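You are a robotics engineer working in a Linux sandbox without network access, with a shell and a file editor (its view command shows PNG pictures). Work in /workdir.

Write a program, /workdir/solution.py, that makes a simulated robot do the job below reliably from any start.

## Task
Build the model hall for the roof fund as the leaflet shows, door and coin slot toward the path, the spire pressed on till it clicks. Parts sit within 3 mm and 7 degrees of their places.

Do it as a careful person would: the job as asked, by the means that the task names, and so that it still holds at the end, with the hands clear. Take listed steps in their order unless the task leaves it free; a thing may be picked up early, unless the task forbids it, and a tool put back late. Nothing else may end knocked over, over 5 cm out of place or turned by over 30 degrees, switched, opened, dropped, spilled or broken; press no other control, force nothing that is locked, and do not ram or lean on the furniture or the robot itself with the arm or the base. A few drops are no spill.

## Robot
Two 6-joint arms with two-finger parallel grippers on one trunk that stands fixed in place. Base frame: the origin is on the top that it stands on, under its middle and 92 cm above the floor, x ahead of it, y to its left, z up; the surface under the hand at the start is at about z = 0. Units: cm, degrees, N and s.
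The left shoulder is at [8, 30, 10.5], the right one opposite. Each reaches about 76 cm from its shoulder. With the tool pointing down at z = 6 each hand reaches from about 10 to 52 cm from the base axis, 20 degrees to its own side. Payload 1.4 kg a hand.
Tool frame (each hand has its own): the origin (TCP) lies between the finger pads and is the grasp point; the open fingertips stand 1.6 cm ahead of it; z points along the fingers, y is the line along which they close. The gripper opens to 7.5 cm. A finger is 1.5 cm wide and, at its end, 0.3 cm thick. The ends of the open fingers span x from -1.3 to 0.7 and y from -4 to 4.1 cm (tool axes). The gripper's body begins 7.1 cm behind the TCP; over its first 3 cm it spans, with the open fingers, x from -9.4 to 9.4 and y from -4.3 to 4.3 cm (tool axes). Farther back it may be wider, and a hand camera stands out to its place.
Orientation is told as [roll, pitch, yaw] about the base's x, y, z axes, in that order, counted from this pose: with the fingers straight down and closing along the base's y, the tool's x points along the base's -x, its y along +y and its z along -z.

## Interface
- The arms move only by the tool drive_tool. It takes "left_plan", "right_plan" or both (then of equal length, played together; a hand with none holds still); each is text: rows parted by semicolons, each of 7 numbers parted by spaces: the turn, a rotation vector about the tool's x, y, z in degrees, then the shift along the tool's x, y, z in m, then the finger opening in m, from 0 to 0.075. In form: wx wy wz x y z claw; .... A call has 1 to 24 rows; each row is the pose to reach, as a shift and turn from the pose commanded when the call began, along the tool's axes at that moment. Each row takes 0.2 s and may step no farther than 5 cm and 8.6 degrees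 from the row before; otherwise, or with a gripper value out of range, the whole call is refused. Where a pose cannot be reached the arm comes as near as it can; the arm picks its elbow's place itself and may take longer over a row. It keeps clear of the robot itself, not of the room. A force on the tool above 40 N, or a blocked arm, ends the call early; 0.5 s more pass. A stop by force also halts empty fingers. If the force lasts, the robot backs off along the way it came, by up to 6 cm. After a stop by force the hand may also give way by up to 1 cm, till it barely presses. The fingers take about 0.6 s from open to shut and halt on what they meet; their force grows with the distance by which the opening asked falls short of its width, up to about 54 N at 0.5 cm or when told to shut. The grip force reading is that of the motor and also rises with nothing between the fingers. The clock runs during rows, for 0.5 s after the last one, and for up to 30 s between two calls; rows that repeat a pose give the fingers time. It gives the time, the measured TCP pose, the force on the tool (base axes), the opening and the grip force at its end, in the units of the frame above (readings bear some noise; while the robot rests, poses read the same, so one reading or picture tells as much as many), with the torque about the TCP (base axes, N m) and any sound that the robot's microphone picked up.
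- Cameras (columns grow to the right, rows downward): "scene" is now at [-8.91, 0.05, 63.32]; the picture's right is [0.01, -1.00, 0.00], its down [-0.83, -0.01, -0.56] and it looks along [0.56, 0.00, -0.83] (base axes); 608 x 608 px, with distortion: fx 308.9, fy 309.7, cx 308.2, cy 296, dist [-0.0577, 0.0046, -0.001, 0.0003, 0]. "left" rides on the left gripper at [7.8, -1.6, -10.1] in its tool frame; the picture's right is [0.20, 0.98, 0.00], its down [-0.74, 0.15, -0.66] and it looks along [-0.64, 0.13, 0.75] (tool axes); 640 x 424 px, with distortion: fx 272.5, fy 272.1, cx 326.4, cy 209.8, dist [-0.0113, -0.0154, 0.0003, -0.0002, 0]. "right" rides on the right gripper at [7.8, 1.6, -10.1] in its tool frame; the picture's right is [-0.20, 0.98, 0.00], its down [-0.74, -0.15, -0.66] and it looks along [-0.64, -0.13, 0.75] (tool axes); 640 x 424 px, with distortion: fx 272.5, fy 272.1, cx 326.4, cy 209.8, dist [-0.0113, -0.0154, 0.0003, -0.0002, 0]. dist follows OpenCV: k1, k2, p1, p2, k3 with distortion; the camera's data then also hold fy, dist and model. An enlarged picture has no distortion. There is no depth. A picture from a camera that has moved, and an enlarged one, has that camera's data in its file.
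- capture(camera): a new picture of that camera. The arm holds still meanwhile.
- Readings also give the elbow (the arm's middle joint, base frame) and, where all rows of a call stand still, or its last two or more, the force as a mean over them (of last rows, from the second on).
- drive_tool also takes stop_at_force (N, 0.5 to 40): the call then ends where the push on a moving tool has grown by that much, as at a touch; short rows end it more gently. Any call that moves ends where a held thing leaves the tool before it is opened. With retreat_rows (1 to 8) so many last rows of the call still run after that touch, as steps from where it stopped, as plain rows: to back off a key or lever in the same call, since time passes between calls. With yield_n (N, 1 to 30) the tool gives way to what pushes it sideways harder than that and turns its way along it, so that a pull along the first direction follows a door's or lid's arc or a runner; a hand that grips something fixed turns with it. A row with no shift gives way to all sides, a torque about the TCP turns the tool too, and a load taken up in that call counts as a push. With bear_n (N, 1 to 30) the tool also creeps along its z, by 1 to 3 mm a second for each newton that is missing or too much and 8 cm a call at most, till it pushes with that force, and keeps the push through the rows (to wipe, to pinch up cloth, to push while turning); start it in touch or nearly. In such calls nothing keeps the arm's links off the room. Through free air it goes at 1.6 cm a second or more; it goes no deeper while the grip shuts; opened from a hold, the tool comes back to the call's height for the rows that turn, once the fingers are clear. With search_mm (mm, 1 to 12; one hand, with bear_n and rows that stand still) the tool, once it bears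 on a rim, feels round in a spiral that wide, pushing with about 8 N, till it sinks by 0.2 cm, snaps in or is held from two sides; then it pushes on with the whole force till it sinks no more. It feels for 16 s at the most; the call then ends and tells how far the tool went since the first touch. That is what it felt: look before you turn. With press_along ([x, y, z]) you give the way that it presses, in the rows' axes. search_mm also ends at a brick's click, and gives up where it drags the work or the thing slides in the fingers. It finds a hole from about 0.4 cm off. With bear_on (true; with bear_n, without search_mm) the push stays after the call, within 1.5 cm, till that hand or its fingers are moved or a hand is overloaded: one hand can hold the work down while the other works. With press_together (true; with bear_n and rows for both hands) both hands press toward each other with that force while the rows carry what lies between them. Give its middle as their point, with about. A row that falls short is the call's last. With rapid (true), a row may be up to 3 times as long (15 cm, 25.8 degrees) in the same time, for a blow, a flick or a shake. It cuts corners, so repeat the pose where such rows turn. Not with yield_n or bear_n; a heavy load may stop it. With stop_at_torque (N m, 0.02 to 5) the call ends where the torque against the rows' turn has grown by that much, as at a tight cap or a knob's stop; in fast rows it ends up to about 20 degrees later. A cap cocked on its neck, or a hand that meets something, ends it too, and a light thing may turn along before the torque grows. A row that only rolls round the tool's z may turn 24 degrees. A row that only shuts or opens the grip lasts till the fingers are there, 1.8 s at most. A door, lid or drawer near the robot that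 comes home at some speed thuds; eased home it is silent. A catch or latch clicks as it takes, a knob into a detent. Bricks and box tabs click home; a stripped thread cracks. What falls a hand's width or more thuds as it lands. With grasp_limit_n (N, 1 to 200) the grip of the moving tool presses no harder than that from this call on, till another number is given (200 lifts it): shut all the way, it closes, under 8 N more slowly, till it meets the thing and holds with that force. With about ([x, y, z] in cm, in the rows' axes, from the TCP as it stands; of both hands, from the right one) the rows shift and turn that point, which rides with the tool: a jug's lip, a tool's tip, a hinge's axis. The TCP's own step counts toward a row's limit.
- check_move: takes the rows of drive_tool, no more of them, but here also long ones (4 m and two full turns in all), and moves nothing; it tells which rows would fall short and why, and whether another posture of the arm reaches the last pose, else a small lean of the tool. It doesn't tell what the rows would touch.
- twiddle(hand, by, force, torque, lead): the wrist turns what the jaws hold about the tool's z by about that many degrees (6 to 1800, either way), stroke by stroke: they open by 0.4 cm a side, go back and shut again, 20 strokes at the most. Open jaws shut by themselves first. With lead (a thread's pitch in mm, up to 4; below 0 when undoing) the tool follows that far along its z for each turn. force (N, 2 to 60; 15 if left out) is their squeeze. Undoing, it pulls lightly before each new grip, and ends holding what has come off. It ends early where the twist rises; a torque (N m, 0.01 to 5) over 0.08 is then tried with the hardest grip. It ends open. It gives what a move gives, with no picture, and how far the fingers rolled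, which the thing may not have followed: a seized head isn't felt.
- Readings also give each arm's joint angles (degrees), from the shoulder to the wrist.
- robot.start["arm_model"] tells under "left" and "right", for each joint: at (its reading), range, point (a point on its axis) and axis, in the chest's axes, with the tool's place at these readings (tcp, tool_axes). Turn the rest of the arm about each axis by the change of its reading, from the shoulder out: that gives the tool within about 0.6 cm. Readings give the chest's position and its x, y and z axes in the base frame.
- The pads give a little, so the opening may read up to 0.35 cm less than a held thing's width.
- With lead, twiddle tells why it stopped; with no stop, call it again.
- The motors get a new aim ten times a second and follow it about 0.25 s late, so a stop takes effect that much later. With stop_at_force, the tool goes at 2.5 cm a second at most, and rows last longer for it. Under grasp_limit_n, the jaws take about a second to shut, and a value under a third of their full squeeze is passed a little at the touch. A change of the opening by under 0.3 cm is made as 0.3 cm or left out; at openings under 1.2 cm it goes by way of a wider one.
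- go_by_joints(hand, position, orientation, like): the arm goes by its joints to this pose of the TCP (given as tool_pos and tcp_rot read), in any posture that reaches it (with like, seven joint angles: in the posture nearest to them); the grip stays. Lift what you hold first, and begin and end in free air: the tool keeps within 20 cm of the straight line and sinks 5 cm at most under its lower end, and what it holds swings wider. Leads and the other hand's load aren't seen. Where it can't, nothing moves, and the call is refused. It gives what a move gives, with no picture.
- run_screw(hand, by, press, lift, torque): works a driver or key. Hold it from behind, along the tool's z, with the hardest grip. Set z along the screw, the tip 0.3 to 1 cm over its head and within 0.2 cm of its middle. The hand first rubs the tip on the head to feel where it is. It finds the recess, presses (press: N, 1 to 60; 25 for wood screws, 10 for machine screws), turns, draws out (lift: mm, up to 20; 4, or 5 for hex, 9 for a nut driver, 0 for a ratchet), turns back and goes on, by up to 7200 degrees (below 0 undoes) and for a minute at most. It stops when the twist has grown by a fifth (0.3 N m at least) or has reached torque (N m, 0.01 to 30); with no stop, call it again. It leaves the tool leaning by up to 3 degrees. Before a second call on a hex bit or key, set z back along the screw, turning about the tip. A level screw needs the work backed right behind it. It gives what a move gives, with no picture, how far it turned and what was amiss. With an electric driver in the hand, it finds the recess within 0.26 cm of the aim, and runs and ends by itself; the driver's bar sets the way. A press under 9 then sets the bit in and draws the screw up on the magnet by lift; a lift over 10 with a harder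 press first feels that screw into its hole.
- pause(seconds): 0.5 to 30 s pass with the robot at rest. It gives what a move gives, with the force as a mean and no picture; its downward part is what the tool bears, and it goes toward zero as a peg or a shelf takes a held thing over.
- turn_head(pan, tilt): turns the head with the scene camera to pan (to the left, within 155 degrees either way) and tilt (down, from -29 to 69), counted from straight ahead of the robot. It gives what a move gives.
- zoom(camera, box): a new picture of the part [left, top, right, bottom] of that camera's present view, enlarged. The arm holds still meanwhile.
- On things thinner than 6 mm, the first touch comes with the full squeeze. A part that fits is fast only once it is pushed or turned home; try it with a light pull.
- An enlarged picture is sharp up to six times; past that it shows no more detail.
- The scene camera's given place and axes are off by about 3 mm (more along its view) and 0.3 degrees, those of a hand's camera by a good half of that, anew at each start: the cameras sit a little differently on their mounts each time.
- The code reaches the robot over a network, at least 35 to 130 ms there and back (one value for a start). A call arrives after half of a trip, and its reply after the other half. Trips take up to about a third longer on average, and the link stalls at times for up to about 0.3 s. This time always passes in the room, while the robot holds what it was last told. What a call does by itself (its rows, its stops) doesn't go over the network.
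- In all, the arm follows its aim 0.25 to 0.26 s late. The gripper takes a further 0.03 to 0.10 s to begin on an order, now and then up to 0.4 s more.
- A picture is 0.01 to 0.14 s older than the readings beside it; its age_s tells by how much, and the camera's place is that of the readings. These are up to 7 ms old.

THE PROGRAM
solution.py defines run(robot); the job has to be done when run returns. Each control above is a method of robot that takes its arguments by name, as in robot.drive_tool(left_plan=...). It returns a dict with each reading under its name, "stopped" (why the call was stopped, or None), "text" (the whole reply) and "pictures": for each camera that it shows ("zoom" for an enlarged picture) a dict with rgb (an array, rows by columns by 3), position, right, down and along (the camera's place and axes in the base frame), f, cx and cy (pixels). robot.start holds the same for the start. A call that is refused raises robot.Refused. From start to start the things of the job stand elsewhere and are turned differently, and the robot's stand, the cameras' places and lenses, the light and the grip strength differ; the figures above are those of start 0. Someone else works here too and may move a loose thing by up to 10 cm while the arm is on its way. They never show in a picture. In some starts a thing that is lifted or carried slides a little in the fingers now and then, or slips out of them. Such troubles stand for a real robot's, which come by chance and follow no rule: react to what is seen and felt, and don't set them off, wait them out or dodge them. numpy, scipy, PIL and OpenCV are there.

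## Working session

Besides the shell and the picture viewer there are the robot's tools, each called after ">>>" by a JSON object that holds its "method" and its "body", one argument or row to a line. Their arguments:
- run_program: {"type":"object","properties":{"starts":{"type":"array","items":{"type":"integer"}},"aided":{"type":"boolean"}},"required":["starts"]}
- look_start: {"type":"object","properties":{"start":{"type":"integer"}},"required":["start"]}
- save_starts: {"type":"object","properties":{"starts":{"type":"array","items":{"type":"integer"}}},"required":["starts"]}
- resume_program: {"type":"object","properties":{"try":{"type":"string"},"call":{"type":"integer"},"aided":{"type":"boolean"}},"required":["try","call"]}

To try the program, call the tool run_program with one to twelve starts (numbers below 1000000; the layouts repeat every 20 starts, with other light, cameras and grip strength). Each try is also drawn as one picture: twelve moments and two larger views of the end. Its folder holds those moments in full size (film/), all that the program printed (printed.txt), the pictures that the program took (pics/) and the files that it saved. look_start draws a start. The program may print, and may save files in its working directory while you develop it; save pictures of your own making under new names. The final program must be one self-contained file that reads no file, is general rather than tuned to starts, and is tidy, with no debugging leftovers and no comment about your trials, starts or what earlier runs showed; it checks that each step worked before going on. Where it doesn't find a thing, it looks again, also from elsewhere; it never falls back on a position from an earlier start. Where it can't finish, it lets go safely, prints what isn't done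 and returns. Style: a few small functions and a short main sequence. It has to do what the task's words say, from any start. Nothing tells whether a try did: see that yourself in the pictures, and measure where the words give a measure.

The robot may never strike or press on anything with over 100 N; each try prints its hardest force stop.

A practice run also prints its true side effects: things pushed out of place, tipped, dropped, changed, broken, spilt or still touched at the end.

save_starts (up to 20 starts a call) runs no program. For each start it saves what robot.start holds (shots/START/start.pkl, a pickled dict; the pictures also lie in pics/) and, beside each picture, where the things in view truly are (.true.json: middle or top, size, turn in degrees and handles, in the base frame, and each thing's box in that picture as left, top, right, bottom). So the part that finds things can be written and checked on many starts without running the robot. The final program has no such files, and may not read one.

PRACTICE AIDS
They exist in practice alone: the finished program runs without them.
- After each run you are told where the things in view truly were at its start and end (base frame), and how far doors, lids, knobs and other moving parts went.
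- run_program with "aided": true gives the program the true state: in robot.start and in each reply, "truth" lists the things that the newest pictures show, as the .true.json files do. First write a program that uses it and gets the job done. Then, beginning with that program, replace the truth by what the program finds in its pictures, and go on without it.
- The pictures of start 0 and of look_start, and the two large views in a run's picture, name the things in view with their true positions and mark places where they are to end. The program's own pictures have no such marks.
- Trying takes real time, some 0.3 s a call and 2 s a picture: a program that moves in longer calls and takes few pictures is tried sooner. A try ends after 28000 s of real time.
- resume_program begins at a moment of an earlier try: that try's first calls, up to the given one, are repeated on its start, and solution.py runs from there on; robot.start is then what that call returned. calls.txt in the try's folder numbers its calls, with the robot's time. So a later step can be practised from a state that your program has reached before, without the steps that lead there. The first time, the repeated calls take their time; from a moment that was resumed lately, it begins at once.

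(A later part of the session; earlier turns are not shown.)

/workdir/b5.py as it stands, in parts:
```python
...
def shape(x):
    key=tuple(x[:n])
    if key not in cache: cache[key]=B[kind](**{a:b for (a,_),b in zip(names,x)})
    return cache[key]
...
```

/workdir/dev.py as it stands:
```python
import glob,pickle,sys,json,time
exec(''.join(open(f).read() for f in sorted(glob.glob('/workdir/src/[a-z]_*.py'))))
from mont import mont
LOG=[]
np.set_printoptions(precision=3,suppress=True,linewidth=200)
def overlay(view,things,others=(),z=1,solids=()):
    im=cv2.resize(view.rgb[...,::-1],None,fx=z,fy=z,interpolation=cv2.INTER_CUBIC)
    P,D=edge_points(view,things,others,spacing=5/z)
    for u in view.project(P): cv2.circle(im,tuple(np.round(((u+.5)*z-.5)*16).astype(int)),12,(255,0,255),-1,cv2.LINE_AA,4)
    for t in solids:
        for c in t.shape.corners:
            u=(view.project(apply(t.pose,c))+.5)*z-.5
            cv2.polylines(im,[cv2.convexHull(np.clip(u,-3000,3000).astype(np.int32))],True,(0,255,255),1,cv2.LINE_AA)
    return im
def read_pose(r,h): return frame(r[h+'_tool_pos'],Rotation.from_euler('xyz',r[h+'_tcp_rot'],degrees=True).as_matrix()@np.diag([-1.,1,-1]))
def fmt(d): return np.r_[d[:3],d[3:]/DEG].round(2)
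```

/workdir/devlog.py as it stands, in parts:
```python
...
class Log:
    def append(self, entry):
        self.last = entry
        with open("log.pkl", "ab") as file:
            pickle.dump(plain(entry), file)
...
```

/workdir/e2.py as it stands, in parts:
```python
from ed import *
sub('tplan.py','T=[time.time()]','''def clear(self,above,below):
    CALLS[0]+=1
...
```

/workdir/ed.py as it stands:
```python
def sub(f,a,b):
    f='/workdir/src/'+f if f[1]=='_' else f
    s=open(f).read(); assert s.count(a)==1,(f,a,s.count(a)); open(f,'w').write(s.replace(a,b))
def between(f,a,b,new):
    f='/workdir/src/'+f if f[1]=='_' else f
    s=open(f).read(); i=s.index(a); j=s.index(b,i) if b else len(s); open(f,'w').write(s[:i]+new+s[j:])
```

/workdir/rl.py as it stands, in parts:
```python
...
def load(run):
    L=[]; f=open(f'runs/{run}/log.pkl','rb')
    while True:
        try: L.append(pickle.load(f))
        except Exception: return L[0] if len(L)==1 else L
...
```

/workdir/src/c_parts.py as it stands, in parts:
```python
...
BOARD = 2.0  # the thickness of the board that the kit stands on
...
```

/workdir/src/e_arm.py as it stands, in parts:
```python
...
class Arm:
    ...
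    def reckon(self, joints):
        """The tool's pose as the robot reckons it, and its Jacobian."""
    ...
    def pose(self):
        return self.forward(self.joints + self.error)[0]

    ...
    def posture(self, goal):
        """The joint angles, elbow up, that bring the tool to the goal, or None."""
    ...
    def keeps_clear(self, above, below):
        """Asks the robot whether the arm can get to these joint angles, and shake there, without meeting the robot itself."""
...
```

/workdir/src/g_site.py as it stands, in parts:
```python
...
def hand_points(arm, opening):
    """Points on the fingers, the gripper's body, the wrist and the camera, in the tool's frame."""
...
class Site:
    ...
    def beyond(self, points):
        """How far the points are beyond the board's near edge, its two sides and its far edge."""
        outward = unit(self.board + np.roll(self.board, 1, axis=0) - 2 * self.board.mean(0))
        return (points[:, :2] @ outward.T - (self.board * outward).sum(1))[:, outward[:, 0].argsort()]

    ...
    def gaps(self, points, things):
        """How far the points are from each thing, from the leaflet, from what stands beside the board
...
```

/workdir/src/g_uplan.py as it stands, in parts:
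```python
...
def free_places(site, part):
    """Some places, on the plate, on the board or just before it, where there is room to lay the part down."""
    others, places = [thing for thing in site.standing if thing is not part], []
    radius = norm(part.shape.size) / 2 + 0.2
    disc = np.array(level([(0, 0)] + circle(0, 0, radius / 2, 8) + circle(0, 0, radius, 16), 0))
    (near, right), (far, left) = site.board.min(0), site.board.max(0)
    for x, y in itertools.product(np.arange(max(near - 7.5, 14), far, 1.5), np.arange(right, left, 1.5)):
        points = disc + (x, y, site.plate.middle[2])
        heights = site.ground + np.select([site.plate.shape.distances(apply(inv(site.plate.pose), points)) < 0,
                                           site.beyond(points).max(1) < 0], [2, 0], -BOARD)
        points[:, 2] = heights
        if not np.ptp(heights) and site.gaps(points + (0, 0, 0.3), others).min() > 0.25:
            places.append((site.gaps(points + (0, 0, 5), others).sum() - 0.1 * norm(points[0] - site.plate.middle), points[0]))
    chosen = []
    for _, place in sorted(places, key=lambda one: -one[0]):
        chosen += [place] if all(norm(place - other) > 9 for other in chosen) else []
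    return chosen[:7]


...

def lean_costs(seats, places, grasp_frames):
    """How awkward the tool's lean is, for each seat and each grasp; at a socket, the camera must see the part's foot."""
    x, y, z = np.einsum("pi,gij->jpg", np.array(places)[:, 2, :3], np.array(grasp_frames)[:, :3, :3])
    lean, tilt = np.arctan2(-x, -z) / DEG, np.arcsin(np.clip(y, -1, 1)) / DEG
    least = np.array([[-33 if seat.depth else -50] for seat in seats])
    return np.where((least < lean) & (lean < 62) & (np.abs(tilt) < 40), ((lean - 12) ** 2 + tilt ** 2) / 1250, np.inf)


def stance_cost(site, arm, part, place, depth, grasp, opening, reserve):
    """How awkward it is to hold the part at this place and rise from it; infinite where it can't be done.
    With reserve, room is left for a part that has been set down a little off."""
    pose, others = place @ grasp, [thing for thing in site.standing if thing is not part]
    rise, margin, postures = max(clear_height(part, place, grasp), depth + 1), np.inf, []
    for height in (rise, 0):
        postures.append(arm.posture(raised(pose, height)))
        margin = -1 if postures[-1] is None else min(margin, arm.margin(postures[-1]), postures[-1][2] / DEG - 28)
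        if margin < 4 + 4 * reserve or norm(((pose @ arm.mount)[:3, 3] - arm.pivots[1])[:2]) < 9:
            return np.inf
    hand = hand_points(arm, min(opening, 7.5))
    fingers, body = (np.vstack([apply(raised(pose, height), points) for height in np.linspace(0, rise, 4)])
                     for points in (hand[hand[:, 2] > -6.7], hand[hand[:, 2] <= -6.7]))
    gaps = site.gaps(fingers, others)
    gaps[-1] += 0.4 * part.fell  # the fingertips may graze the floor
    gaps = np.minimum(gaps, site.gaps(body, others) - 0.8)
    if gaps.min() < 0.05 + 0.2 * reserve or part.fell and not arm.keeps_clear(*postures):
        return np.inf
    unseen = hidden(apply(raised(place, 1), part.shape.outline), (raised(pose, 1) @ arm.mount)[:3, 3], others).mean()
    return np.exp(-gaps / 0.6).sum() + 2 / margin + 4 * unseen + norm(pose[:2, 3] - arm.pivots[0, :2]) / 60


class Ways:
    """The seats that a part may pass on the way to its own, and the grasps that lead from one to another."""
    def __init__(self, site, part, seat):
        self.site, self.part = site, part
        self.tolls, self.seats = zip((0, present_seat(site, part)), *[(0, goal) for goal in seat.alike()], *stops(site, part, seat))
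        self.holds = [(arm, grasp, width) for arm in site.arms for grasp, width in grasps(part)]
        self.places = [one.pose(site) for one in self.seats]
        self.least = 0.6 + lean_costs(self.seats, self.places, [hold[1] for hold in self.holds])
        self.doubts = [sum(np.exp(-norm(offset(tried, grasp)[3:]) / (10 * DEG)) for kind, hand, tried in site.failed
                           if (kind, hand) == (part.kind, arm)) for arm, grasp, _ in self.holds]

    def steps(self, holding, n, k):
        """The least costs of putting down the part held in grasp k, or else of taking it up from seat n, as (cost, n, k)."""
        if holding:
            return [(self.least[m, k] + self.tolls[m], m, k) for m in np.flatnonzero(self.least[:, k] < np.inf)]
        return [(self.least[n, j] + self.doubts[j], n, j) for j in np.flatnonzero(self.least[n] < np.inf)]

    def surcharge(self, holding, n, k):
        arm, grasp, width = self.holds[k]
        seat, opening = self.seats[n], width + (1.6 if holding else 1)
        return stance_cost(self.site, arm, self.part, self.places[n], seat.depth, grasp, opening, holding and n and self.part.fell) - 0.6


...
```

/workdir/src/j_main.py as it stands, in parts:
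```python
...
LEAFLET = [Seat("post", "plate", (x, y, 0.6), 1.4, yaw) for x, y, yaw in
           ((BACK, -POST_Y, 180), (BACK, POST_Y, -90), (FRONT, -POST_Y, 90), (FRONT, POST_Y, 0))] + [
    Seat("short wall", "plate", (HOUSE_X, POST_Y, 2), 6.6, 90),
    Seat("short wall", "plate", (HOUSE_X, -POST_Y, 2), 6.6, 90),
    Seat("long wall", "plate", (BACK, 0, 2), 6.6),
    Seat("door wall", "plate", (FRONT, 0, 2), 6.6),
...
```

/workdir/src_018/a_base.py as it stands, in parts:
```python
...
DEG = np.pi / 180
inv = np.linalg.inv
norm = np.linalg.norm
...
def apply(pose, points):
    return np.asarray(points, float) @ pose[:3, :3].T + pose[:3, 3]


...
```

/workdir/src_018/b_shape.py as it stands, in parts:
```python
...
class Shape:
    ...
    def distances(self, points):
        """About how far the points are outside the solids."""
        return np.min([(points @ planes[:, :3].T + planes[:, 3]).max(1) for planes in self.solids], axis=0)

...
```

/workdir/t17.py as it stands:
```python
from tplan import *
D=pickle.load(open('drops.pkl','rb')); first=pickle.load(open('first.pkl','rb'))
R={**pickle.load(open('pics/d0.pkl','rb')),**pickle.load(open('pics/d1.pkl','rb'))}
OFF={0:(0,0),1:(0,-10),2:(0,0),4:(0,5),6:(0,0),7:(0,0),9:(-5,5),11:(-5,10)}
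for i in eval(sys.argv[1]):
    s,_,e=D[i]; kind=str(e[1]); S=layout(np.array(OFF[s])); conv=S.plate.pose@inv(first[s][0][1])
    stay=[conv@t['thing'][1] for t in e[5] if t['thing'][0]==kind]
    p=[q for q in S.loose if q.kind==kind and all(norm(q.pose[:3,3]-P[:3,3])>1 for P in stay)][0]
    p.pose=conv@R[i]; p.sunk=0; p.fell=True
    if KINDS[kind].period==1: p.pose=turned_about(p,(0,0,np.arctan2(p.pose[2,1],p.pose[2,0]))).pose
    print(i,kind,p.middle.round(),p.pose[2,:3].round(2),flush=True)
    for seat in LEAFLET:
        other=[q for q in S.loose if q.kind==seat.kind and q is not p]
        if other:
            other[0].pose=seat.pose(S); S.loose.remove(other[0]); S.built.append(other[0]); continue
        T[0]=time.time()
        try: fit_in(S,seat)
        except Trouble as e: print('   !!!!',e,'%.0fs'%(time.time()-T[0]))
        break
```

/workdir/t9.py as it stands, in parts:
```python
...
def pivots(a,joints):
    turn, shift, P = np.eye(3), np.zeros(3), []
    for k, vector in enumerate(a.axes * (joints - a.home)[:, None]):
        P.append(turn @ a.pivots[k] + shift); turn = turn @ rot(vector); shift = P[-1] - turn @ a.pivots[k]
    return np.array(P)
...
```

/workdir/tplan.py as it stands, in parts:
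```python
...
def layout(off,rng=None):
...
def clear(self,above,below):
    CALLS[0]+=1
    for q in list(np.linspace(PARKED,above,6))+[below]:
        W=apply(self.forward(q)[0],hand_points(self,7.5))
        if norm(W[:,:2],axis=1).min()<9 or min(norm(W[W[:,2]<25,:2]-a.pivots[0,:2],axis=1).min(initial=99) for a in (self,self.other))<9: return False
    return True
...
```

```bash
cd /workdir; export OMP_NUM_THREADS=1 OPENBLAS_NUM_THREADS=1; (timeout 560 python3 t17.py "[0,8,15,23,31,38,46,54,3,4,10,11,35,49,58]" > pics/a.txt 2>&1 &) ; timeout 560 python3 t17.py "[6,13,21,36,52,7,22,30,1,9,16,24,32,39,47]" > pics/b.txt 2>&1; sleep 5; cat pics/a.txt pics/b.txt
```

```text
0 post [13. -7.  1.] [ 0.    1.   -0.02]
   !!!! no way was found to bring the post to its place 61s
8 post [ 26. -24.   4.] [ 0.55 -0.83 -0.07]
   !!!! no way was found to bring the post to its place 1s
15 post [ 25. -11.   5.] [ 0.86 -0.44 -0.26]
   post       28.1 l w1.8 lean -48->59 yaw -151->-0 to d1.4 [28. 11.  7.] 62s [6839]
   post       12.6 l w1.8 lean 16->16 yaw -0->-90 to d1.4 [28. 11.  7.] 5s [7135]
   post       2.8 l w1.8 lean 16->16 yaw -0->-90 to d1.4 [28. 11.  7.] 1s [7228]
23 post [15. -4.  1.] [-0.99  0.12  0.01]
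   !!!! no way was found to bring the post to its place 61s
31 post [ 26. -17.   4.] [ 0.44  0.85 -0.29]
   post       23.4 l w1.8 lean 30->11 yaw 18->-97 to d0.0 [46.  4.  3.] 37s [12403]
   post       9.4 l w1.8 lean -36->54 yaw 83->-90 to d1.4 [28. 11.  7.] 1s [12449]
38 post [ 27. -20.   3.] [-1. -0. -0.]
   !!!! no way was found to bring the post to its place 1s
46 post [ 9. -3.  2.] [-0.95  0.23  0.21]
   !!!! no way was found to bring the post to its place 1s
54 post [ 14. -11.   3.] [-0.91  0.26 -0.32]
   post       32.7 l w1.8 lean 5->-14 yaw 15->-103 to d0.0 [40. 14.  3.] 35s [13568]
   post       18.7 l w1.8 lean -36->54 yaw 77->-90 to d1.4 [23. 21.  7.] 39s [14754]
   post       2.5 l w1.8 lean 16->16 yaw -90->-0 to d1.4 [23. 21.  7.] 1s [14830]
3 chimney [44. 18.  3.] [ 0.   -0.96 -0.28]
   !!!! no way was found to bring the chimney to its place 23s
4 tower [43. 34.  3.] [ 1.    0.01 -0.02]
   tower      19.7 l w2.6 lean 17->16 yaw -3->-93 to d0.0 [44.  5.  3.] 10s [16500]
   tower      6.3 l w2.6 lean -31->59 yaw 87->-90 to d1.0 [32.  5. 18.] 1s [16519]
10 chimney [43.  9.  3.] [-0.   -1.   -0.01]
   !!!! no way was found to bring the chimney to its place 24s
11 tower [40. 20.  3.] [ 0.   -1.   -0.01]
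   tower      5.7 l w2.6 lean -32->59 yaw -125->-90 to d1.0 [32. -5. 18.] 1s [17559]
35 tower [43. 31.  3.] [ 0.    0.98 -0.17]
   tower      19.9 l w2.6 lean 21->11 yaw -0->-90 to d0.0 [44.  5.  3.] 10s [18116]
   tower      6.6 l w2.6 lean -31->59 yaw 90->-90 to d1.0 [32.  5. 18.] 1s [18138]
49 chimney [38. 24.  3.] [-0.01 -1.   -0.01]
   chimney    20.3 l w1.6 lean 18->19 yaw -115->-115 to d0.0 [46. 16.  3.] 10s [18351]
   chimney    5.8 l w1.6 lean -31->59 yaw -115->-0 to d1.0 [29.  5. 16.] 1s [18376]
58 tower [41. 35.  7.] [ 1.   -0.01  0.03]
   tower      18.0 l w2.6 lean 14->16 yaw 56->-94 to d0.0 [40. 15.  3.] 13s [18751]
   tower      5.5 l w2.6 lean -31->59 yaw 86->-0 to d1.0 [27. 15. 18.] 1s [18783]
6 sign [ 19. -17.   2.] [-0.9  -0.   -0.43]
   !!!! no way was found to bring the sign to its place 79s
13 sign [ 26. -32.   3.] [-0.94  0.01 -0.35]
   sign       33.4 r w4.0 lean -1->19 yaw 1->-29 to d0.0 [ 14. -15.   0.] 79s [8072]
   sign       20.9 r w0.8 lean 16->16 yaw 151->91 to d0.0 [44. -5.  2.] 57s [11440]
   sign       7.7 r w4.0 lean -31->59 yaw -89->-0 to d1.5 [ 24. -11.   5.] 2s [11486]
21 sign [ 13. -23.   0.] [-1.    0.    0.01]
   !!!! no way was found to bring the sign to its place 1s
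36 sign [ 20. -22.   2.] [-0.78  0.47 -0.42]
   !!!! no way was found to bring the sign to its place 2s
52 sign [ 13. -16.   0.] [-1.   -0.01  0.  ]
   !!!! no way was found to bring the sign to its place 75s
7 tree [ 31. -24.   4.] [0.82 0.   0.57]
   tree       3.6 r w3.0 lean -15->40 yaw 131->-0 to d1.5 [24. 12.  6.] 4s [14134]
22 tree [ 35. -30.   2.] [ 1.    0.   -0.06]
   tree       29.3 r w3.0 lean 6->9 yaw -46->164 to d0.0 [ 14. -16.   1.] 49s [15258]
   tree       17.8 r w3.0 lean 11->11 yaw -16->14 to d0.0 [ 35. -11.   4.] 41s [16156]
   tree       6.1 l w3.0 lean -31->59 yaw -166->-0 to d1.5 [24. 12.  6.] 2s [16179]
30 tree [ 36. -24.   3.] [1.   0.   0.07]
   tree       18.1 r w3.0 lean 12->16 yaw 44->104 to d0.0 [35. -6.  3.] 22s [16606]
   tree       6.5 r w3.0 lean -36->54 yaw -76->-0 to d1.5 [24. 17.  6.] 1s [16623]
1 door wall [25. 25.  3.] [0.94 0.04 0.33]
   !!!! no way was found to bring the door wall to its place 26s
9 door wall [21. 14.  3.] [ 0.96  0.   -0.27]
   !!!! no way was found to bring the door wall to its place 26s
16 long wall [29. 24.  3.] [-1.    0.01 -0.  ]
   !!!! no way was found to bring the long wall to its place 1s
24 door wall [18. 30.  2.] [ 0.87  0.   -0.49]
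   !!!! no way was found to bring the door wall to its place 1s
32 long wall [28. 24.  3.] [-1.    0.01 -0.  ]
   !!!! no way was found to bring the long wall to its place 1s
39 door wall [22. 25.  3.] [ 0.96 -0.03 -0.26]
   !!!! no way was found to bring the door wall to its place 26s
47 long wall [24. 31.  3.] [-0.97  0.01 -0.25]
   !!!! no way was found to bring the long wall to its place 2s
```

```bash
cd /workdir; export OMP_NUM_THREADS=1 OPENBLAS_NUM_THREADS=1; cat > an26.py <<'EOF'
from rl import *
from tplan import layout
import glob
S=layout(np.zeros(2))
for run in sorted(glob.glob('runs/01[2-8]_start*')):
    try: L=load(run[5:])
    except Exception: continue
    kind=None; n=0
    for i,e in enumerate(L):
        if e[0]=='plan' and e[2]: kind=e[2][0]; n+=1
        if e[0]=='drive' and isinstance(e[6],str) and 'force' not in e[6] and 'blocked' not in e[6] and '018' not in run:
            a=S.arms[e[1]=='right']
            j=i-1
            while not(L[j][0]=='drive' and L[j][4]>e[4]+1 and L[j][4]>L[j+1][4]+.5 if L[j+1][0]=='drive' else False) and j>0: j-=1
            print(run[5:],i,kind,'pick#',n,e[6][:60],'w',e[4],'tcp',a.reckon(e[3])[0][:3,3].round(1), 'prev',[ (a.reckon(x[3])[0][:3,3].round(1).tolist(),x[4]) for x in L[max(0,i-12):i] if x[0]=='drive'][-3:])
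EOF
python3 an26.py
```

```text
016_start33 919 roof pick# 18 stopped in row 4 (right hand): the held thing left the tool; w 0.0 tcp [ 42.8 -15.6  19.4] prev [([44.2, -15.0, 8.9], 5.02), ([44.2, -15.0, 8.9], 3.38), ([43.7, -15.2, 9.7], 3.38)]
016_start43 146 post pick# 2 stopped in row 4 (right hand): the held thing left the tool; w 0.0 tcp [ 23.2 -20.6  17.2] prev [([24.2, -19.8, 8.4], 3.43), ([24.1, -19.8, 8.5], 1.74), ([24.1, -19.9, 10.9], 1.74)]
```

```bash
cd /workdir; export OMP_NUM_THREADS=1 OPENBLAS_NUM_THREADS=1; cat > e1.py <<'EOF'
from ed import *
sub('g_uplan.py','''    if gaps.min() < 0.05 + 0.2 * reserve or part.fell and not arm.keeps_clear(*postures):
        return np.inf
''','''    crowded = min(norm(body[:, :2] - axis[:2], axis=1).min() for axis in (np.zeros(3), arm.pivots[0], arm.other.pivots[0])) < 13.5
    if gaps.min() < 0.05 + 0.2 * reserve or part.fell and crowded and (reserve or not arm.keeps_clear(*postures)):
        return np.inf
''')
sub('g_uplan.py','np.arange(max(near - 7.5, 14), far, 1.5)','np.arange(near, far, 1.5)')
sub('g_uplan.py','on the plate, on the board or just before it, where','on the plate or on the board, where')
sub('g_uplan.py','''        heights = site.ground + np.select([site.plate.shape.distances(apply(inv(site.plate.pose), points)) < 0,
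                                           site.beyond(points).max(1) < 0], [2, 0], -BOARD)
        points[:, 2] = heights
        if not np.ptp(heights) and site''','''        points[:, 2] = site.ground + 2 * (site.plate.shape.distances(apply(inv(site.plate.pose), points)) < 0)
        if not np.ptp(points[:, 2]) and site.beyond(points).max() < 0 and site''')
sub('tplan.py',"axis=1).min()<9 or","axis=1).min()<5.5 or")
sub('tplan.py',"(self,self.other))<9","(self,self.other))<7.5")
EOF
python3 e1.py;  (timeout 560 python3 t17.py "[0,8,15,23,31,38,46,54,3,4,10,11,35,49,58]" > pics/a.txt 2>&1 &) ; timeout 560 python3 t17.py "[6,13,21,36,52,7,22,30,1,9,16,24,32,39,47]" > pics/b.txt 2>&1; sleep 5; cat pics/a.txt pics/b.txt
```

```text
0 post [13. -7.  1.] [ 0.    1.   -0.02]
   post       26.0 l w1.8 lean -12->-11 yaw -110->70 to d0.0 [44. -5.  3.] 38s [105]
   post       9.2 l w1.8 lean -31->59 yaw 70->-90 to d1.4 [28. 11.  7.] 1s [105]
8 post [ 26. -24.   4.] [ 0.55 -0.83 -0.07]
   !!!! no way was found to bring the post to its place 1s
15 post [ 25. -11.   5.] [ 0.86 -0.44 -0.26]
   post       28.1 l w1.8 lean -48->59 yaw -151->-0 to d1.4 [28. 11.  7.] 41s [223]
   post       12.6 l w1.8 lean 16->16 yaw -0->-90 to d1.4 [28. 11.  7.] 4s [229]
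   post       2.8 l w1.8 lean 16->16 yaw -0->-90 to d1.4 [28. 11.  7.] 1s [235]
23 post [15. -4.  1.] [-0.99  0.12  0.01]
   post       21.5 r w1.8 lean -1->-1 yaw -169->101 to d0.0 [ 36. -17.   3.] 24s [377]
   post       7.0 r w1.8 lean -31->59 yaw 101->-0 to d1.4 [28. 16.  7.] 1s [379]
31 post [ 26. -17.   4.] [ 0.44  0.85 -0.29]
   post       23.3 l w1.8 lean 30->11 yaw 18->-97 to d0.0 [45.  4.  3.] 26s [393]
   post       9.3 l w1.8 lean -36->54 yaw 83->-90 to d1.4 [28. 11.  7.] 1s [393]
38 post [ 27. -20.   3.] [-1. -0. -0.]
   !!!! no way was found to bring the post to its place 1s
46 post [ 9. -3.  2.] [-0.95  0.23  0.21]
   post       33.2 r w1.8 lean 34->46 yaw 114->-7 to d0.0 [30. -8.  3.] 37s [554]
   post       6.9 l w1.8 lean -36->54 yaw 173->-0 to d1.4 [23. 16.  7.] 1s [576]
54 post [ 14. -11.   3.] [-0.91  0.26 -0.32]
   post       31.1 l w1.8 lean -5->14 yaw -165->77 to d0.0 [40. 14.  3.] 42s [795]
   post       18.3 l w1.8 lean -31->59 yaw 77->-0 to holder [24.  0.  6.] 38s [928]
   post       2.0 l w1.8 lean 16->16 yaw -0->-0 to d1.4 [23. 21.  7.] 1s [991]
3 chimney [44. 18.  3.] [ 0.   -0.96 -0.28]
   !!!! no way was found to bring the chimney to its place 7s
4 tower [43. 34.  3.] [ 1.    0.01 -0.02]
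   tower      18.2 l w2.6 lean 12->11 yaw -3->-93 to d0.0 [41. 23.  3.] 8s [1004]
   tower      6.5 l w2.6 lean -31->59 yaw 87->-90 to d1.0 [32.  5. 18.] 1s [1004]
10 chimney [43.  9.  3.] [-0.   -1.   -0.01]
   !!!! no way was found to bring the chimney to its place 6s
11 tower [40. 20.  3.] [ 0.   -1.   -0.01]
   tower      5.7 l w2.6 lean -32->59 yaw -125->-90 to d1.0 [32. -5. 18.] 1s [1015]
35 tower [43. 31.  3.] [ 0.    0.98 -0.17]
   tower      18.2 l w2.6 lean 16->6 yaw -0->-90 to d0.0 [41. 23.  3.] 6s [1015]
   tower      6.3 l w2.6 lean -31->59 yaw 90->-90 to d1.0 [32.  5. 18.] 1s [1015]
49 chimney [38. 24.  3.] [-0.01 -1.   -0.01]
   chimney    48.3 l w1.6 lean 18->19 yaw -115->5 to d0.0 [37.  1.  3.] 19s [1089]
   chimney    34.2 l w1.6 lean 4->4 yaw 5->-85 to d0.0 [39. 10.  3.] 12s [1137]
   chimney    20.2 r w1.6 lean 31->31 yaw 95->125 to d0.0 [28. -3.  3.] 9s [1159]
   chimney    5.9 r w1.6 lean -36->54 yaw -55->90 to d1.0 [29.  5. 16.] 1s [1161]
58 tower [41. 35.  7.] [ 1.   -0.01  0.03]
   tower      17.9 l w2.6 lean 9->11 yaw 56->116 to d0.0 [36. 33.  3.] 10s [1162]
   tower      5.8 l w2.6 lean -31->59 yaw -64->-0 to d1.0 [27. 15. 18.] 1s [1164]
6 sign [ 19. -17.   2.] [-0.9  -0.   -0.43]
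   sign       23.9 r w0.8 lean -41->-16 yaw 147->-63 to d0.0 [ 35. -10.   2.] 58s [97]
   sign       7.5 r w4.0 lean -36->54 yaw -63->-0 to d1.5 [24. -1.  5.] 2s [99]
13 sign [ 26. -32.   3.] [-0.94  0.01 -0.35]
   sign       19.9 r w4.0 lean -1->19 yaw 1->-89 to d0.0 [ 45. -14.   2.] 30s [106]
   sign       6.9 r w4.0 lean -31->59 yaw -89->-0 to d1.5 [ 24. -11.   5.] 1s [108]
21 sign [ 13. -23.   0.] [-1.    0.    0.01]
   sign       22.0 r w4.0 lean -21->-21 yaw 7->-53 to d0.0 [ 35. -10.   2.] 9s [147]
   sign       7.0 r w4.0 lean -36->54 yaw -53->-0 to d1.5 [24. -1.  5.] 2s [149]
36 sign [ 20. -22.   2.] [-0.78  0.47 -0.42]
   sign       33.5 l w0.8 lean 10->39 yaw -141->-44 to d0.0 [41. 23.  2.] 62s [198]
   sign       19.9 l w4.0 lean 4->4 yaw -44->76 to d0.0 [42. 14.  2.] 35s [202]
   sign       7.2 l w4.0 lean -36->54 yaw 76->-0 to d1.5 [24. -1.  5.] 2s [204]
52 sign [ 13. -16.   0.] [-1.   -0.01  0.  ]
   sign       55.4 r w2.2 lean 15->16 yaw -31->29 to d0.0 [30. -5.  2.] 71s [275]
   !!!! no way was found to bring the sign to its place 62s
7 tree [ 31. -24.   4.] [0.82 0.   0.57]
   tree       3.6 r w3.0 lean -15->40 yaw 131->-0 to d1.5 [24. 12.  6.] 3s [327]
22 tree [ 35. -30.   2.] [ 1.    0.   -0.06]
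   tree       17.8 r w3.0 lean 11->14 yaw -46->104 to d0.0 [ 36. -22.   3.] 29s [331]
   tree       6.0 r w3.0 lean -31->59 yaw 104->-0 to d1.5 [24. 12.  6.] 1s [333]
30 tree [ 36. -24.   3.] [1.   0.   0.07]
   tree       17.9 r w3.0 lean 7->11 yaw 44->-46 to d0.0 [ 36. -17.   3.] 26s [341]
   tree       6.0 r w3.0 lean -31->59 yaw 134->-0 to d1.5 [24. 17.  6.] 1s [343]
1 door wall [25. 25.  3.] [0.94 0.04 0.33]
   !!!! no way was found to bring the door wall to its place 23s
9 door wall [21. 14.  3.] [ 0.96  0.   -0.27]
   !!!! no way was found to bring the door wall to its place 25s
16 long wall [29. 24.  3.] [-1.    0.01 -0.  ]
   !!!! no way was found to bring the long wall to its place 1s
24 door wall [18. 30.  2.] [ 0.87  0.   -0.49]
   !!!! no way was found to bring the door wall to its place 1s
32 long wall [28. 24.  3.] [-1.    0.01 -0.  ]
   !!!! no way was found to bring the long wall to its place 1s
39 door wall [22. 25.  3.] [ 0.96 -0.03 -0.26]
   !!!! no way was found to bring the door wall to its place 23s
47 long wall [24. 31.  3.] [-0.97  0.01 -0.25]
   !!!! no way was found to bring the long wall to its place 2s
```

```bash
cd /workdir; export OMP_NUM_THREADS=1 OPENBLAS_NUM_THREADS=1; cat > t18.py <<'EOF'
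from tplan import *
import collections
D=pickle.load(open('drops.pkl','rb')); first=pickle.load(open('first.pkl','rb'))
R={**pickle.load(open('pics/d0.pkl','rb')),**pickle.load(open('pics/d1.pkl','rb'))}
OFF={0:(0,0),1:(0,-10),2:(0,0),4:(0,5),6:(0,0),7:(0,0),9:(-5,5),11:(-5,10)}
def setup(i):
    s,_,e=D[i]; kind=str(e[1]); S=layout(np.array(OFF[s])); conv=S.plate.pose@inv(first[s][0][1])
    stay=[conv@t['thing'][1] for t in e[5] if t['thing'][0]==kind]
    p=[q for q in S.loose if q.kind==kind and all(norm(q.pose[:3,3]-P[:3,3])>1 for P in stay)][0]
    p.pose=conv@R[i]; p.sunk=0; p.fell=True
    for seat in LEAFLET:
        other=[q for q in S.loose if q.kind==seat.kind and q is not p]
        if other:
            other[0].pose=seat.pose(S); S.loose.remove(other[0]); S.built.append(other[0]); continue
        return S,p,seat
if __name__=='__main__':
  for i in eval(sys.argv[1]):
    S,p,seat=setup(i); W=Ways(S,p,seat); print(i,p.kind,len(W.seats),len(W.holds))
    goal=[n for n in range(1,len(W.seats)) if W.tolls[n]==0]
    def feas(holding,n,ks): return [k for k in ks if W.least[n,k]<np.inf and W.surcharge(holding,n,k)<np.inf]
    lean=lambda n,k:int(round(np.arctan2(-(W.places[n]@W.holds[k][1])[2,0],-(W.places[n]@W.holds[k][1])[2,2])/DEG))
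    allk=range(len(W.holds))
    print(' first',collections.Counter((W.holds[k][0].side[0],lean(0,k),W.holds[k][2]) for k in feas(True,0,allk)))
    G=sorted({k for n in goal for k in feas(False,n,allk)}); print(' goal',collections.Counter((W.holds[k][0].side[0],lean(goal[0],k)) for k in G))
    for n in range(len(W.seats)):
        if W.tolls[n]:
            f=feas(True,n,G)
            if f or W.seats[n].in_holder: print('  ',n,apply(W.places[n],p.shape.middle).round(),W.places[n][2,:3].round(),W.seats[n].yaw,[(W.holds[k][0].side[0],lean(n,k)) for k in f][:6],'put',len(feas(False,n,allk)))
    print(np.round(free_places(S,p)))
EOF
timeout 500 python3 t18.py "[10,9]"
```

```text
10 chimney 93 456
 first Counter({('l', 13, 1.6): 1, ('l', 18, 1.6): 1, ('l', 23, 1.6): 1, ('l', 28, 1.6): 1, ('l', -8, 1.6): 1, ('l', -13, 1.6): 1})
 goal Counter({('l', 44): 8, ('r', 44): 8, ('l', 36): 4, ('l', 40): 4, ('l', 48): 4, ('l', 49): 4, ('l', 54): 4, ('l', 59): 4, ('r', -24): 4, ('r', -20): 4, ('r', -16): 4, ('r', 16): 4, ('r', 20): 4, ('r', 24): 4, ('r', 28): 4, ('r', 32): 4, ('r', 36): 4, ('r', 40): 4, ('r', 48): 4, ('r', 49): 4, ('r', 54): 4, ('r', 59): 4})
   5 [46.  9.  4.] [0. 0. 1.] 0 [('l', 36), ('r', 36), ('r', 36), ('r', 40), ('r', 44), ('r', 48)] put 42
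   6 [46.  9.  4.] [0. 0. 1.] 90 [('l', 36), ('r', 36), ('r', 40), ('r', 44), ('r', 48), ('r', 36)] put 42
   7 [46.  9.  4.] [0. 0. 1.] 180 [('l', 36), ('r', 36), ('r', 36), ('r', 40), ('r', 44), ('r', 48)] put 42
   8 [46.  9.  4.] [0. 0. 1.] 270 [('l', 36), ('r', 36), ('r', 40), ('r', 44), ('r', 48), ('r', 36)] put 42
   35 [44. -5.  3.] [ 0. -1.  0.] 60 [('r', -36), ('r', -31)] put 16
   40 [44. -5.  3.] [ 0. -1.  0.] 210 [('l', -31)] put 11
   48 [ 33. -18.   3.] [ 0. -1.  0.] 90 [('r', -31)] put 4
   59 [ 42. -14.   3.] [ 0. -1.  0.] 60 [('r', -36), ('r', -31)] put 13
   83 [23. 24.  3.] [ 0. -1.  0.] 60 [('l', -31)] put 11
[[ 24.  -0.   4.]
 [ 24. -11.   4.]
 [ 44.  -5.   2.]
 [ 33. -18.   2.]
 [ 42. -14.   2.]
 [ 42.   4.   2.]
 [ 23.  24.   2.]]
9 door wall 38 836
 first Counter({('l', -21, 6.5): 2, ('l', -16, 6.5): 2, ('l', -11, 6.5): 2, ('l', -6, 6.5): 2, ('l', -1, 6.5): 2, ('l', 4, 6.5): 2, ('l', 9, 6.5): 2, ('l', 14, 6.5): 2, ('l', 19, 6.5): 2, ('l', 24, 6.5): 2, ('l', 29, 6.5): 2, ('l', 11, 6.5): 2, ('l', 6, 6.5): 2, ('l', 1, 6.5): 2, ('l', -4, 6.5): 2, ('l', -9, 6.5): 2, ('l', -14, 6.5): 2, ('l', -19, 6.5): 2, ('l', -24, 6.5): 2, ('r', 36, 6.5): 2, ('r', 31, 6.5): 2, ('r', 26, 6.5): 2, ('r', 21, 6.5): 2, ('r', 16, 6.5): 2, ('r', 11, 6.5): 2, ('r', 6, 6.5): 2, ('r', 1, 6.5): 2, ('r', 9, 6.5): 2, ('r', 14, 6.5): 2, ('r', 19, 6.5): 2, ('r', 24, 6.5): 2, ('r', 29, 6.5): 2, ('r', 34, 6.5): 2, ('l', -26, 6.5): 1, ('l', 31, 6.5): 1, ('l', 26, 6.5): 1, ('l', 21, 6.5): 1, ('l', 16, 6.5): 1, ('l', 34, 6.5): 1, ('l', 39, 6.5): 1, ('l', 44, 6.5): 1, ('l', -29, 6.5): 1, ('l', -34, 6.5): 1, ('r', 4, 6.5): 1, ('r', -4, 6.5): 1, ('r', 39, 6.5): 1})
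 goal Counter({('l', 44): 2, ('r', 44): 2, ('l', 16): 1, ('l', 20): 1, ('l', 24): 1, ('l', 28): 1, ('l', 32): 1, ('l', 36): 1, ('l', 40): 1, ('l', 48): 1, ('l', 49): 1, ('l', 54): 1, ('l', 59): 1, ('r', 8): 1, ('r', 12): 1, ('r', 16): 1, ('r', 20): 1, ('r', 24): 1, ('r', 28): 1, ('r', 32): 1, ('r', 36): 1, ('r', 40): 1, ('r', 48): 1, ('r', 49): 1, ('r', 54): 1, ('r', 59): 1})
   2 [24. 15.  5.] [0. 0. 1.] 0 [('l', 16), ('l', 20), ('l', 24), ('l', 28), ('l', 32), ('l', 36)] put 31
   3 [24. 15.  5.] [0. 0. 1.] 180 [] put 31
   4 [24. 15.  7.] [ 0. -1.  0.] 0 [] put 45
   5 [24. 15.  7.] [ 0. -1.  0.] 180 [] put 50
   6 [24. 15.  7.] [0. 1. 0.] 0 [] put 50
   7 [24. 15.  7.] [0. 1. 0.] 180 [] put 45
   8 [30. 15.  5.] [0. 0. 1.] 0 [('l', 16), ('l', 20), ('l', 24), ('l', 28), ('r', 24)] put 21
   9 [30. 15.  5.] [0. 0. 1.] 180 [] put 21
   10 [30. 15.  7.] [ 0. -1.  0.] 0 [] put 41
   11 [30. 15.  7.] [ 0. -1.  0.] 180 [] put 44
   12 [30. 15.  7.] [0. 1. 0.] 0 [] put 44
   13 [30. 15.  7.] [0. 1. 0.] 180 [] put 41
[[ 47.  -8.   2.]
 [ 33. -23.   2.]]
```

```bash
cd /workdir; export OMP_NUM_THREADS=1 OPENBLAS_NUM_THREADS=1; cat > e1.py <<'EOF'
from ed import *
between('g_uplan.py','def lean_costs(','def stance_cost(','''def leans(places, grasp_frames):
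    """How far the tool leans away from its camera, and to the side, at each place and in each grasp."""
    x, y, z = np.einsum("pi,gij->jpg", np.array(places)[:, 2, :3], np.array(grasp_frames)[:, :3, :3])
    return np.arctan2(-x, -z) / DEG, np.arcsin(np.clip(y, -1, 1)) / DEG


''')
sub('g_uplan.py','''        self.least = 0.6 + lean_costs(self.seats, self.places, [hold[1] for hold in self.holds])
''','''        lean, tilt = leans(self.places, [hold[1] for hold in self.holds])
        self.least = np.where((-50 < lean) & (lean < 62) & (np.abs(tilt) < 40), 0.6 + ((lean - 12) ** 2 + tilt ** 2) / 1250, np.inf)
        self.blind = (lean < -33) & [[one.depth > 0] for one in self.seats]  # the camera would be too low to see a socket
''')
sub('g_uplan.py','''for m in np.flatnonzero(self.least[:, k] < np.inf)]''','''for m in np.flatnonzero((self.least[:, k] < np.inf) & ~self.blind[:, k])]''')
EOF
python3 e1.py; cat > t19.py <<'EOF'
from t18 import *
S,p,seat=setup(10); W=Ways(S,p,seat)
def feas(holding,n,ks): return [k for k in ks if W.least[n,k]<np.inf and W.surcharge(holding,n,k)<np.inf]
F=feas(True,0,range(len(W.holds)))
for n in range(len(W.seats)):
    f=feas(False,n,F)
    if f: print(n,apply(W.places[n],p.shape.middle).round(),W.seats[n].yaw,len(f),'repick',len(feas(True,n,range(len(W.holds)))))
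EOF
timeout 500 python3 t19.py; timeout 500 python3 t17.py "[9,1,39]"
```

```text
0 [43.  9.  3.] 0 6 repick 6
14 [24. -0.  5.] 150 1 repick 0
34 [44. -5.  3.] 30 3 repick 7
69 [42.  4.  3.] 0 3 repick 1
70 [42.  4.  3.] 30 2 repick 3
88 [23. 24.  3.] 210 3 repick 0
89 [23. 24.  3.] 240 2 repick 1
9 door wall [21. 14.  3.] [ 0.96  0.   -0.27]
   !!!! no way was found to bring the door wall to its place 24s
1 door wall [25. 25.  3.] [0.94 0.04 0.33]
   !!!! no way was found to bring the door wall to its place 23s
39 door wall [22. 25.  3.] [ 0.96 -0.03 -0.26]
   !!!! no way was found to bring the door wall to its place 23s
```

```bash
cd /workdir; export OMP_NUM_THREADS=1 OPENBLAS_NUM_THREADS=1; cat > e1.py <<'EOF'
from ed import *
sub('g_uplan.py','''            places.append((site.gaps(points + (0, 0, 5), others).sum() - 0.1 * norm(points[0] - site.plate.middle), points[0]))
''','''            room = min([norm((other.outline - points[0])[:, :2], axis=1).min() for other in others[1:]] + [12])
            places.append((room - 0.3 * min(abs(norm(points[0] - arm.pivots[0]) - 32) for arm in site.arms), points[0]))
''')
sub('g_uplan.py','norm(place - other) > 9 for','norm(place - other) > 7 for')
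sub('g_uplan.py','return chosen[:7]','return chosen[:8]')
EOF
python3 e1.py; cat > t19.py <<'EOF'
from t18 import *
S,p,seat=setup(9); W=Ways(S,p,seat)
lean,tilt=leans(W.places,[h[1] for h in W.holds])
for n in (4,5,6,7):
  for k,(arm,g,w) in enumerate(W.holds):
    if w<1 and -50<lean[n,k]<-25 and arm.side=='left':
        pose=W.places[n]@g; q=arm.posture(pose); hand=hand_points(arm,2.4); oth=[t for t in S.standing if t is not p]
        print(n,k,int(lean[n,k]),'goal lean',int(lean[1,k]),None if q is None else (q/DEG).round(),S.gaps(apply(pose,hand),oth).min().round(2),W.surcharge(True,n,k),W.surcharge(False,1,k),W.surcharge(False,2,k),W.surcharge(False,3,k))
EOF
timeout 500 python3 t19.py; timeout 500 python3 t17.py "[3,10,49,52]"
```

```text
4 17 -46 goal lean 44 [ -8. -10. 145.  53.  45.  79.] -2.51 inf inf inf inf
4 18 -42 goal lean 48 [ -6. -12. 144.  53.  48.  82.] -2.22 inf inf inf inf
4 39 -46 goal lean 44 [ -8. -10. 145.  53.  45.  79.] -2.51 inf inf inf inf
4 41 -41 goal lean 49 [ -5. -13. 144.  53.  49.  83.] -1.98 inf inf inf inf
4 43 -36 goal lean 54 [ -2. -16. 143.  54.  54.  87.] -0.76 inf inf inf inf
4 45 -31 goal lean 59 [  1. -18. 141.  56.  59.  91.] -0.19 inf inf inf inf
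4 47 -25 goal lean 64 [  5. -19. 140.  57.  64.  95.] -0.0 inf inf inf inf
4 106 -29 goal lean -119 [ 55.  18. 106.  80. 106. -32.] 2.04 inf inf inf inf
4 108 -33 goal lean -124 [ 56.  22. 103.  83. 108. -29.] 1.67 inf inf inf inf
4 110 -38 goal lean -129 [ 57.  26. 101.  86. 110. -27.] 1.4 inf inf inf inf
4 112 -44 goal lean -134 [ 58.  31.  99.  89. 112. -24.] 1.24 inf inf inf inf
5 17 -46 goal lean 44 [ 61.  38.  88.  96. 110. -21.] -0.1 inf inf inf inf
5 18 -42 goal lean 48 [ 60.  35.  90.  93. 109. -23.] -0.25 inf inf inf inf
5 39 -46 goal lean 44 [ 61.  38.  88.  96. 110. -21.] -0.1 inf inf inf inf
5 41 -41 goal lean 49 [ 60.  34.  91.  92. 109. -23.] -0.3 inf inf inf inf
5 43 -36 goal lean 54 [ 60.  30.  93.  89. 107. -25.] -0.08 inf inf inf inf
5 45 -31 goal lean 59 [ 59.  26.  96.  85. 106. -28.] 0.02 inf inf inf inf
5 47 -25 goal lean 64 [ 58.  22.  99.  82. 104. -30.] 0.21 inf inf inf inf
5 106 -29 goal lean -119 [ 14. -19. 141.  50.  62. 105.] 2.83 inf inf inf inf
5 108 -33 goal lean -124 [ 10. -18. 144.  48.  57. 102.] 1.46 inf inf inf inf
5 110 -38 goal lean -129 [  7. -17. 146.  45.  51.  99.] 1.19 inf inf inf inf
5 112 -44 goal lean -134 [  4. -15. 148.  43.  46.  96.] 1.03 inf inf inf inf
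6 36 -46 goal lean 44 [ 61.  38.  88.  96. 110. -21.] -0.1 inf 2.312547101961095 inf inf
6 37 -42 goal lean 48 [ 60.  35.  90.  93. 109. -23.] -0.25 inf 2.958784231258575 inf inf
6 68 -29 goal lean -119 [ 14. -19. 141.  50.  62. 105.] 2.82 inf inf inf inf
6 70 -33 goal lean -124 [ 10. -18. 144.  48.  57. 102.] 1.46 inf inf inf inf
6 72 -38 goal lean -129 [  7. -17. 146.  45.  51.  99.] 1.19 inf inf inf inf
6 74 -44 goal lean -134 [  4. -15. 148.  43.  46.  96.] 1.03 inf inf inf inf
6 77 -46 goal lean 44 [ 61.  38.  88.  96. 110. -21.] -0.1 inf 2.312547101961095 inf inf
6 79 -41 goal lean 49 [ 60.  34.  91.  92. 109. -23.] -0.3 inf 3.2509141649564044 inf inf
6 81 -36 goal lean 54 [ 60.  30.  93.  89. 107. -25.] -0.08 inf 4.058659567701657 inf inf
6 83 -31 goal lean 59 [ 59.  26.  96.  85. 106. -28.] 0.02 inf 4.811618124588017 inf inf
6 85 -25 goal lean 64 [ 58.  22.  99.  82. 104. -30.] 0.21 inf inf inf inf
7 36 -46 goal lean 44 [ -8. -10. 145.  53.  45.  79.] -2.51 inf 2.312547101961095 inf inf
7 37 -42 goal lean 48 [ -6. -12. 144.  53.  48.  82.] -2.22 inf 2.958784231258575 inf inf
7 68 -29 goal lean -119 [ 55.  18. 106.  80. 106. -32.] 2.04 inf inf inf inf
7 70 -33 goal lean -124 [ 56.  22. 103.  83. 108. -29.] 1.67 inf inf inf inf
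7 72 -38 goal lean -129 [ 57.  26. 101.  86. 110. -27.] 1.4 inf inf inf inf
7 74 -44 goal lean -134 [ 58.  31.  99.  89. 112. -24.] 1.24 inf inf inf inf
7 77 -46 goal lean 44 [ -8. -10. 145.  53.  45.  79.] -2.51 inf 2.312547101961095 inf inf
7 79 -41 goal lean 49 [ -5. -13. 144.  53.  49.  83.] -1.98 inf 3.2509141649564044 inf inf
7 81 -36 goal lean 54 [ -2. -16. 143.  54.  54.  87.] -0.76 inf 4.058659567701657 inf inf
7 83 -31 goal lean 59 [  1. -18. 141.  56.  59.  91.] -0.19 inf 4.811618124588017 inf inf
7 85 -25 goal lean 64 [  5. -19. 140.  57.  64.  95.] -0.0 inf inf inf inf
3 chimney [44. 18.  3.] [ 0.   -0.96 -0.28]
   chimney    33.6 l w1.6 lean -8->-24 yaw 38->-172 to d0.0 [ 33. -11.   3.] 16s [5]
   chimney    18.8 r w1.6 lean -1->-1 yaw 8->98 to d0.0 [ 44. -23.   3.] 14s [15]
   chimney    5.7 r w1.6 lean -31->59 yaw 98->90 to d1.0 [34.  0. 16.] 1s [15]
10 chimney [43.  9.  3.] [-0.   -1.   -0.01]
   chimney    46.3 l w1.6 lean -8->-9 yaw 46->-104 to d0.0 [24. 24.  3.] 21s [25]
   chimney    17.3 l w1.6 lean 14->14 yaw 76->-104 to d0.0 [24. 24.  3.] 13s [72]
   chimney    5.4 l w1.6 lean -31->59 yaw -104->-0 to d1.0 [ 34. -10.  16.] 1s [72]
49 chimney [38. 24.  3.] [-0.01 -1.   -0.01]
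   chimney    19.1 l w1.6 lean -3->-4 yaw 65->-85 to d0.0 [43.  9.  3.] 10s [75]
   chimney    5.8 l w1.6 lean -31->59 yaw 95->-0 to d1.0 [29.  5. 16.] 1s [77]
52 sign [ 13. -16.   0.] [-1.   -0.01  0.  ]
   sign       54.9 r w2.2 lean 5->4 yaw 149->29 to d0.0 [ 39. -17.   2.] 77s [153]
   sign       68.5 r w4.0 lean 16->16 yaw -61->29 to d0.0 [43. -5.  2.] 78s [186]
   sign       56.1 l w4.0 lean -36->54 yaw -151->-90 to holder [ 19. -17.   5.] 79s [205]
   sign       4.2 r w4.0 lean -8->-8 yaw 90->180 to d1.5 [19.  4.  5.] 1s [254]
```

```bash
cd /workdir; export OMP_NUM_THREADS=1 OPENBLAS_NUM_THREADS=1; cat > t19.py <<'EOF'
from t18 import *
for case in (9,39):
  S,p,seat=setup(case); W=Ways(S,p,seat)
  lean,tilt=leans(W.places,[h[1] for h in W.holds]); K=range(len(W.holds))
  def feas(holding,n,ks): return [k for k in ks if W.least[n,k]<np.inf and not(not holding and W.blind[n,k]) and W.surcharge(holding,n,k)<np.inf]
  F=feas(True,0,K); H=[n for n in range(len(W.seats)) if W.seats[n].in_holder]
  up=[n for n in H if W.places[n][2,2]>.9]; print(case,len(F),'upright',up)
  G=sorted({k for n in up for k in feas(False,n,K)}); print(' put upright',sorted({(W.holds[k][0].side[0],int(lean[up[0],k])) for k in G}))
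  for n in H:
    if n not in up: print('  ',n,W.places[n][:3,3].round(),'put from first',[(W.holds[k][0].side[0],int(lean[n,k])) for k in feas(False,n,F)],'pick',sorted({(W.holds[k][0].side[0],int(lean[n,k])) for k in feas(True,n,[k for k in K if W.holds[k][2]<1]) if abs(lean[n,k])>26}),'chain',feas(True,n,G))
EOF
timeout 500 python3 t19.py
```

```text
9 79 upright [2, 3, 8, 9]
 put upright [('l', -24), ('l', -20), ('l', -16), ('l', -12), ('l', -8), ('l', -4), ('l', 0), ('l', 4), ('l', 8), ('l', 12), ('l', 16), ('l', 20), ('l', 24), ('l', 28), ('l', 32), ('l', 36), ('r', 16), ('r', 20), ('r', 24), ('r', 28), ('r', 32), ('r', 36), ('r', 40), ('r', 44), ('r', 48), ('r', 49), ('r', 54)]
   4 [24. 12.  7.] put from first [] pick [('r', 29), ('r', 33), ('r', 38), ('r', 44)] chain []
   5 [24. 18.  7.] put from first [('l', 56)] pick [('l', 29), ('l', 33), ('l', 38), ('l', 44), ('r', 31), ('r', 36), ('r', 41), ('r', 46)] chain []
   6 [24. 18.  7.] put from first [] pick [('l', 29), ('l', 33), ('l', 38), ('l', 44), ('r', 31), ('r', 36), ('r', 41), ('r', 46)] chain []
   7 [24. 12.  7.] put from first [] pick [('r', 29), ('r', 33), ('r', 38), ('r', 44)] chain []
   10 [30. 12.  7.] put from first [] pick [('r', 33)] chain []
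   11 [30. 18.  7.] put from first [('l', 56)] pick [('l', -38), ('l', -33), ('l', -29), ('l', 29), ('l', 33)] chain []
   12 [30. 18.  7.] put from first [] pick [('l', -38), ('l', -33), ('l', -29), ('l', 29), ('l', 33)] chain []
   13 [30. 12.  7.] put from first [] pick [('r', 33)] chain []
39 10 upright [2, 3, 8, 9]
 put upright [('l', -24), ('l', -20), ('l', -16), ('l', -12), ('l', -8), ('l', -4), ('l', 0), ('l', 4), ('l', 8), ('l', 12), ('l', 16), ('l', 20), ('l', 24), ('l', 28), ('l', 32), ('l', 36), ('l', 40), ('r', 36), ('r', 40), ('r', 44), ('r', 48), ('r', 49), ('r', 54)]
   4 [24. 22.  7.] put from first [] pick [] chain []
   5 [24. 28.  7.] put from first [] pick [] chain []
   6 [24. 28.  7.] put from first [] pick [] chain []
   7 [24. 22.  7.] put from first [] pick [] chain []
   10 [30. 22.  7.] put from first [] pick [] chain []
   11 [30. 28.  7.] put from first [] pick [('l', -38), ('l', -33), ('l', -29), ('l', 29), ('l', 33), ('l', 38)] chain []
   12 [30. 28.  7.] put from first [] pick [('l', -38), ('l', -33), ('l', -29), ('l', 29), ('l', 33), ('l', 38)] chain []
   13 [30. 22.  7.] put from first [] pick [] chain []
```

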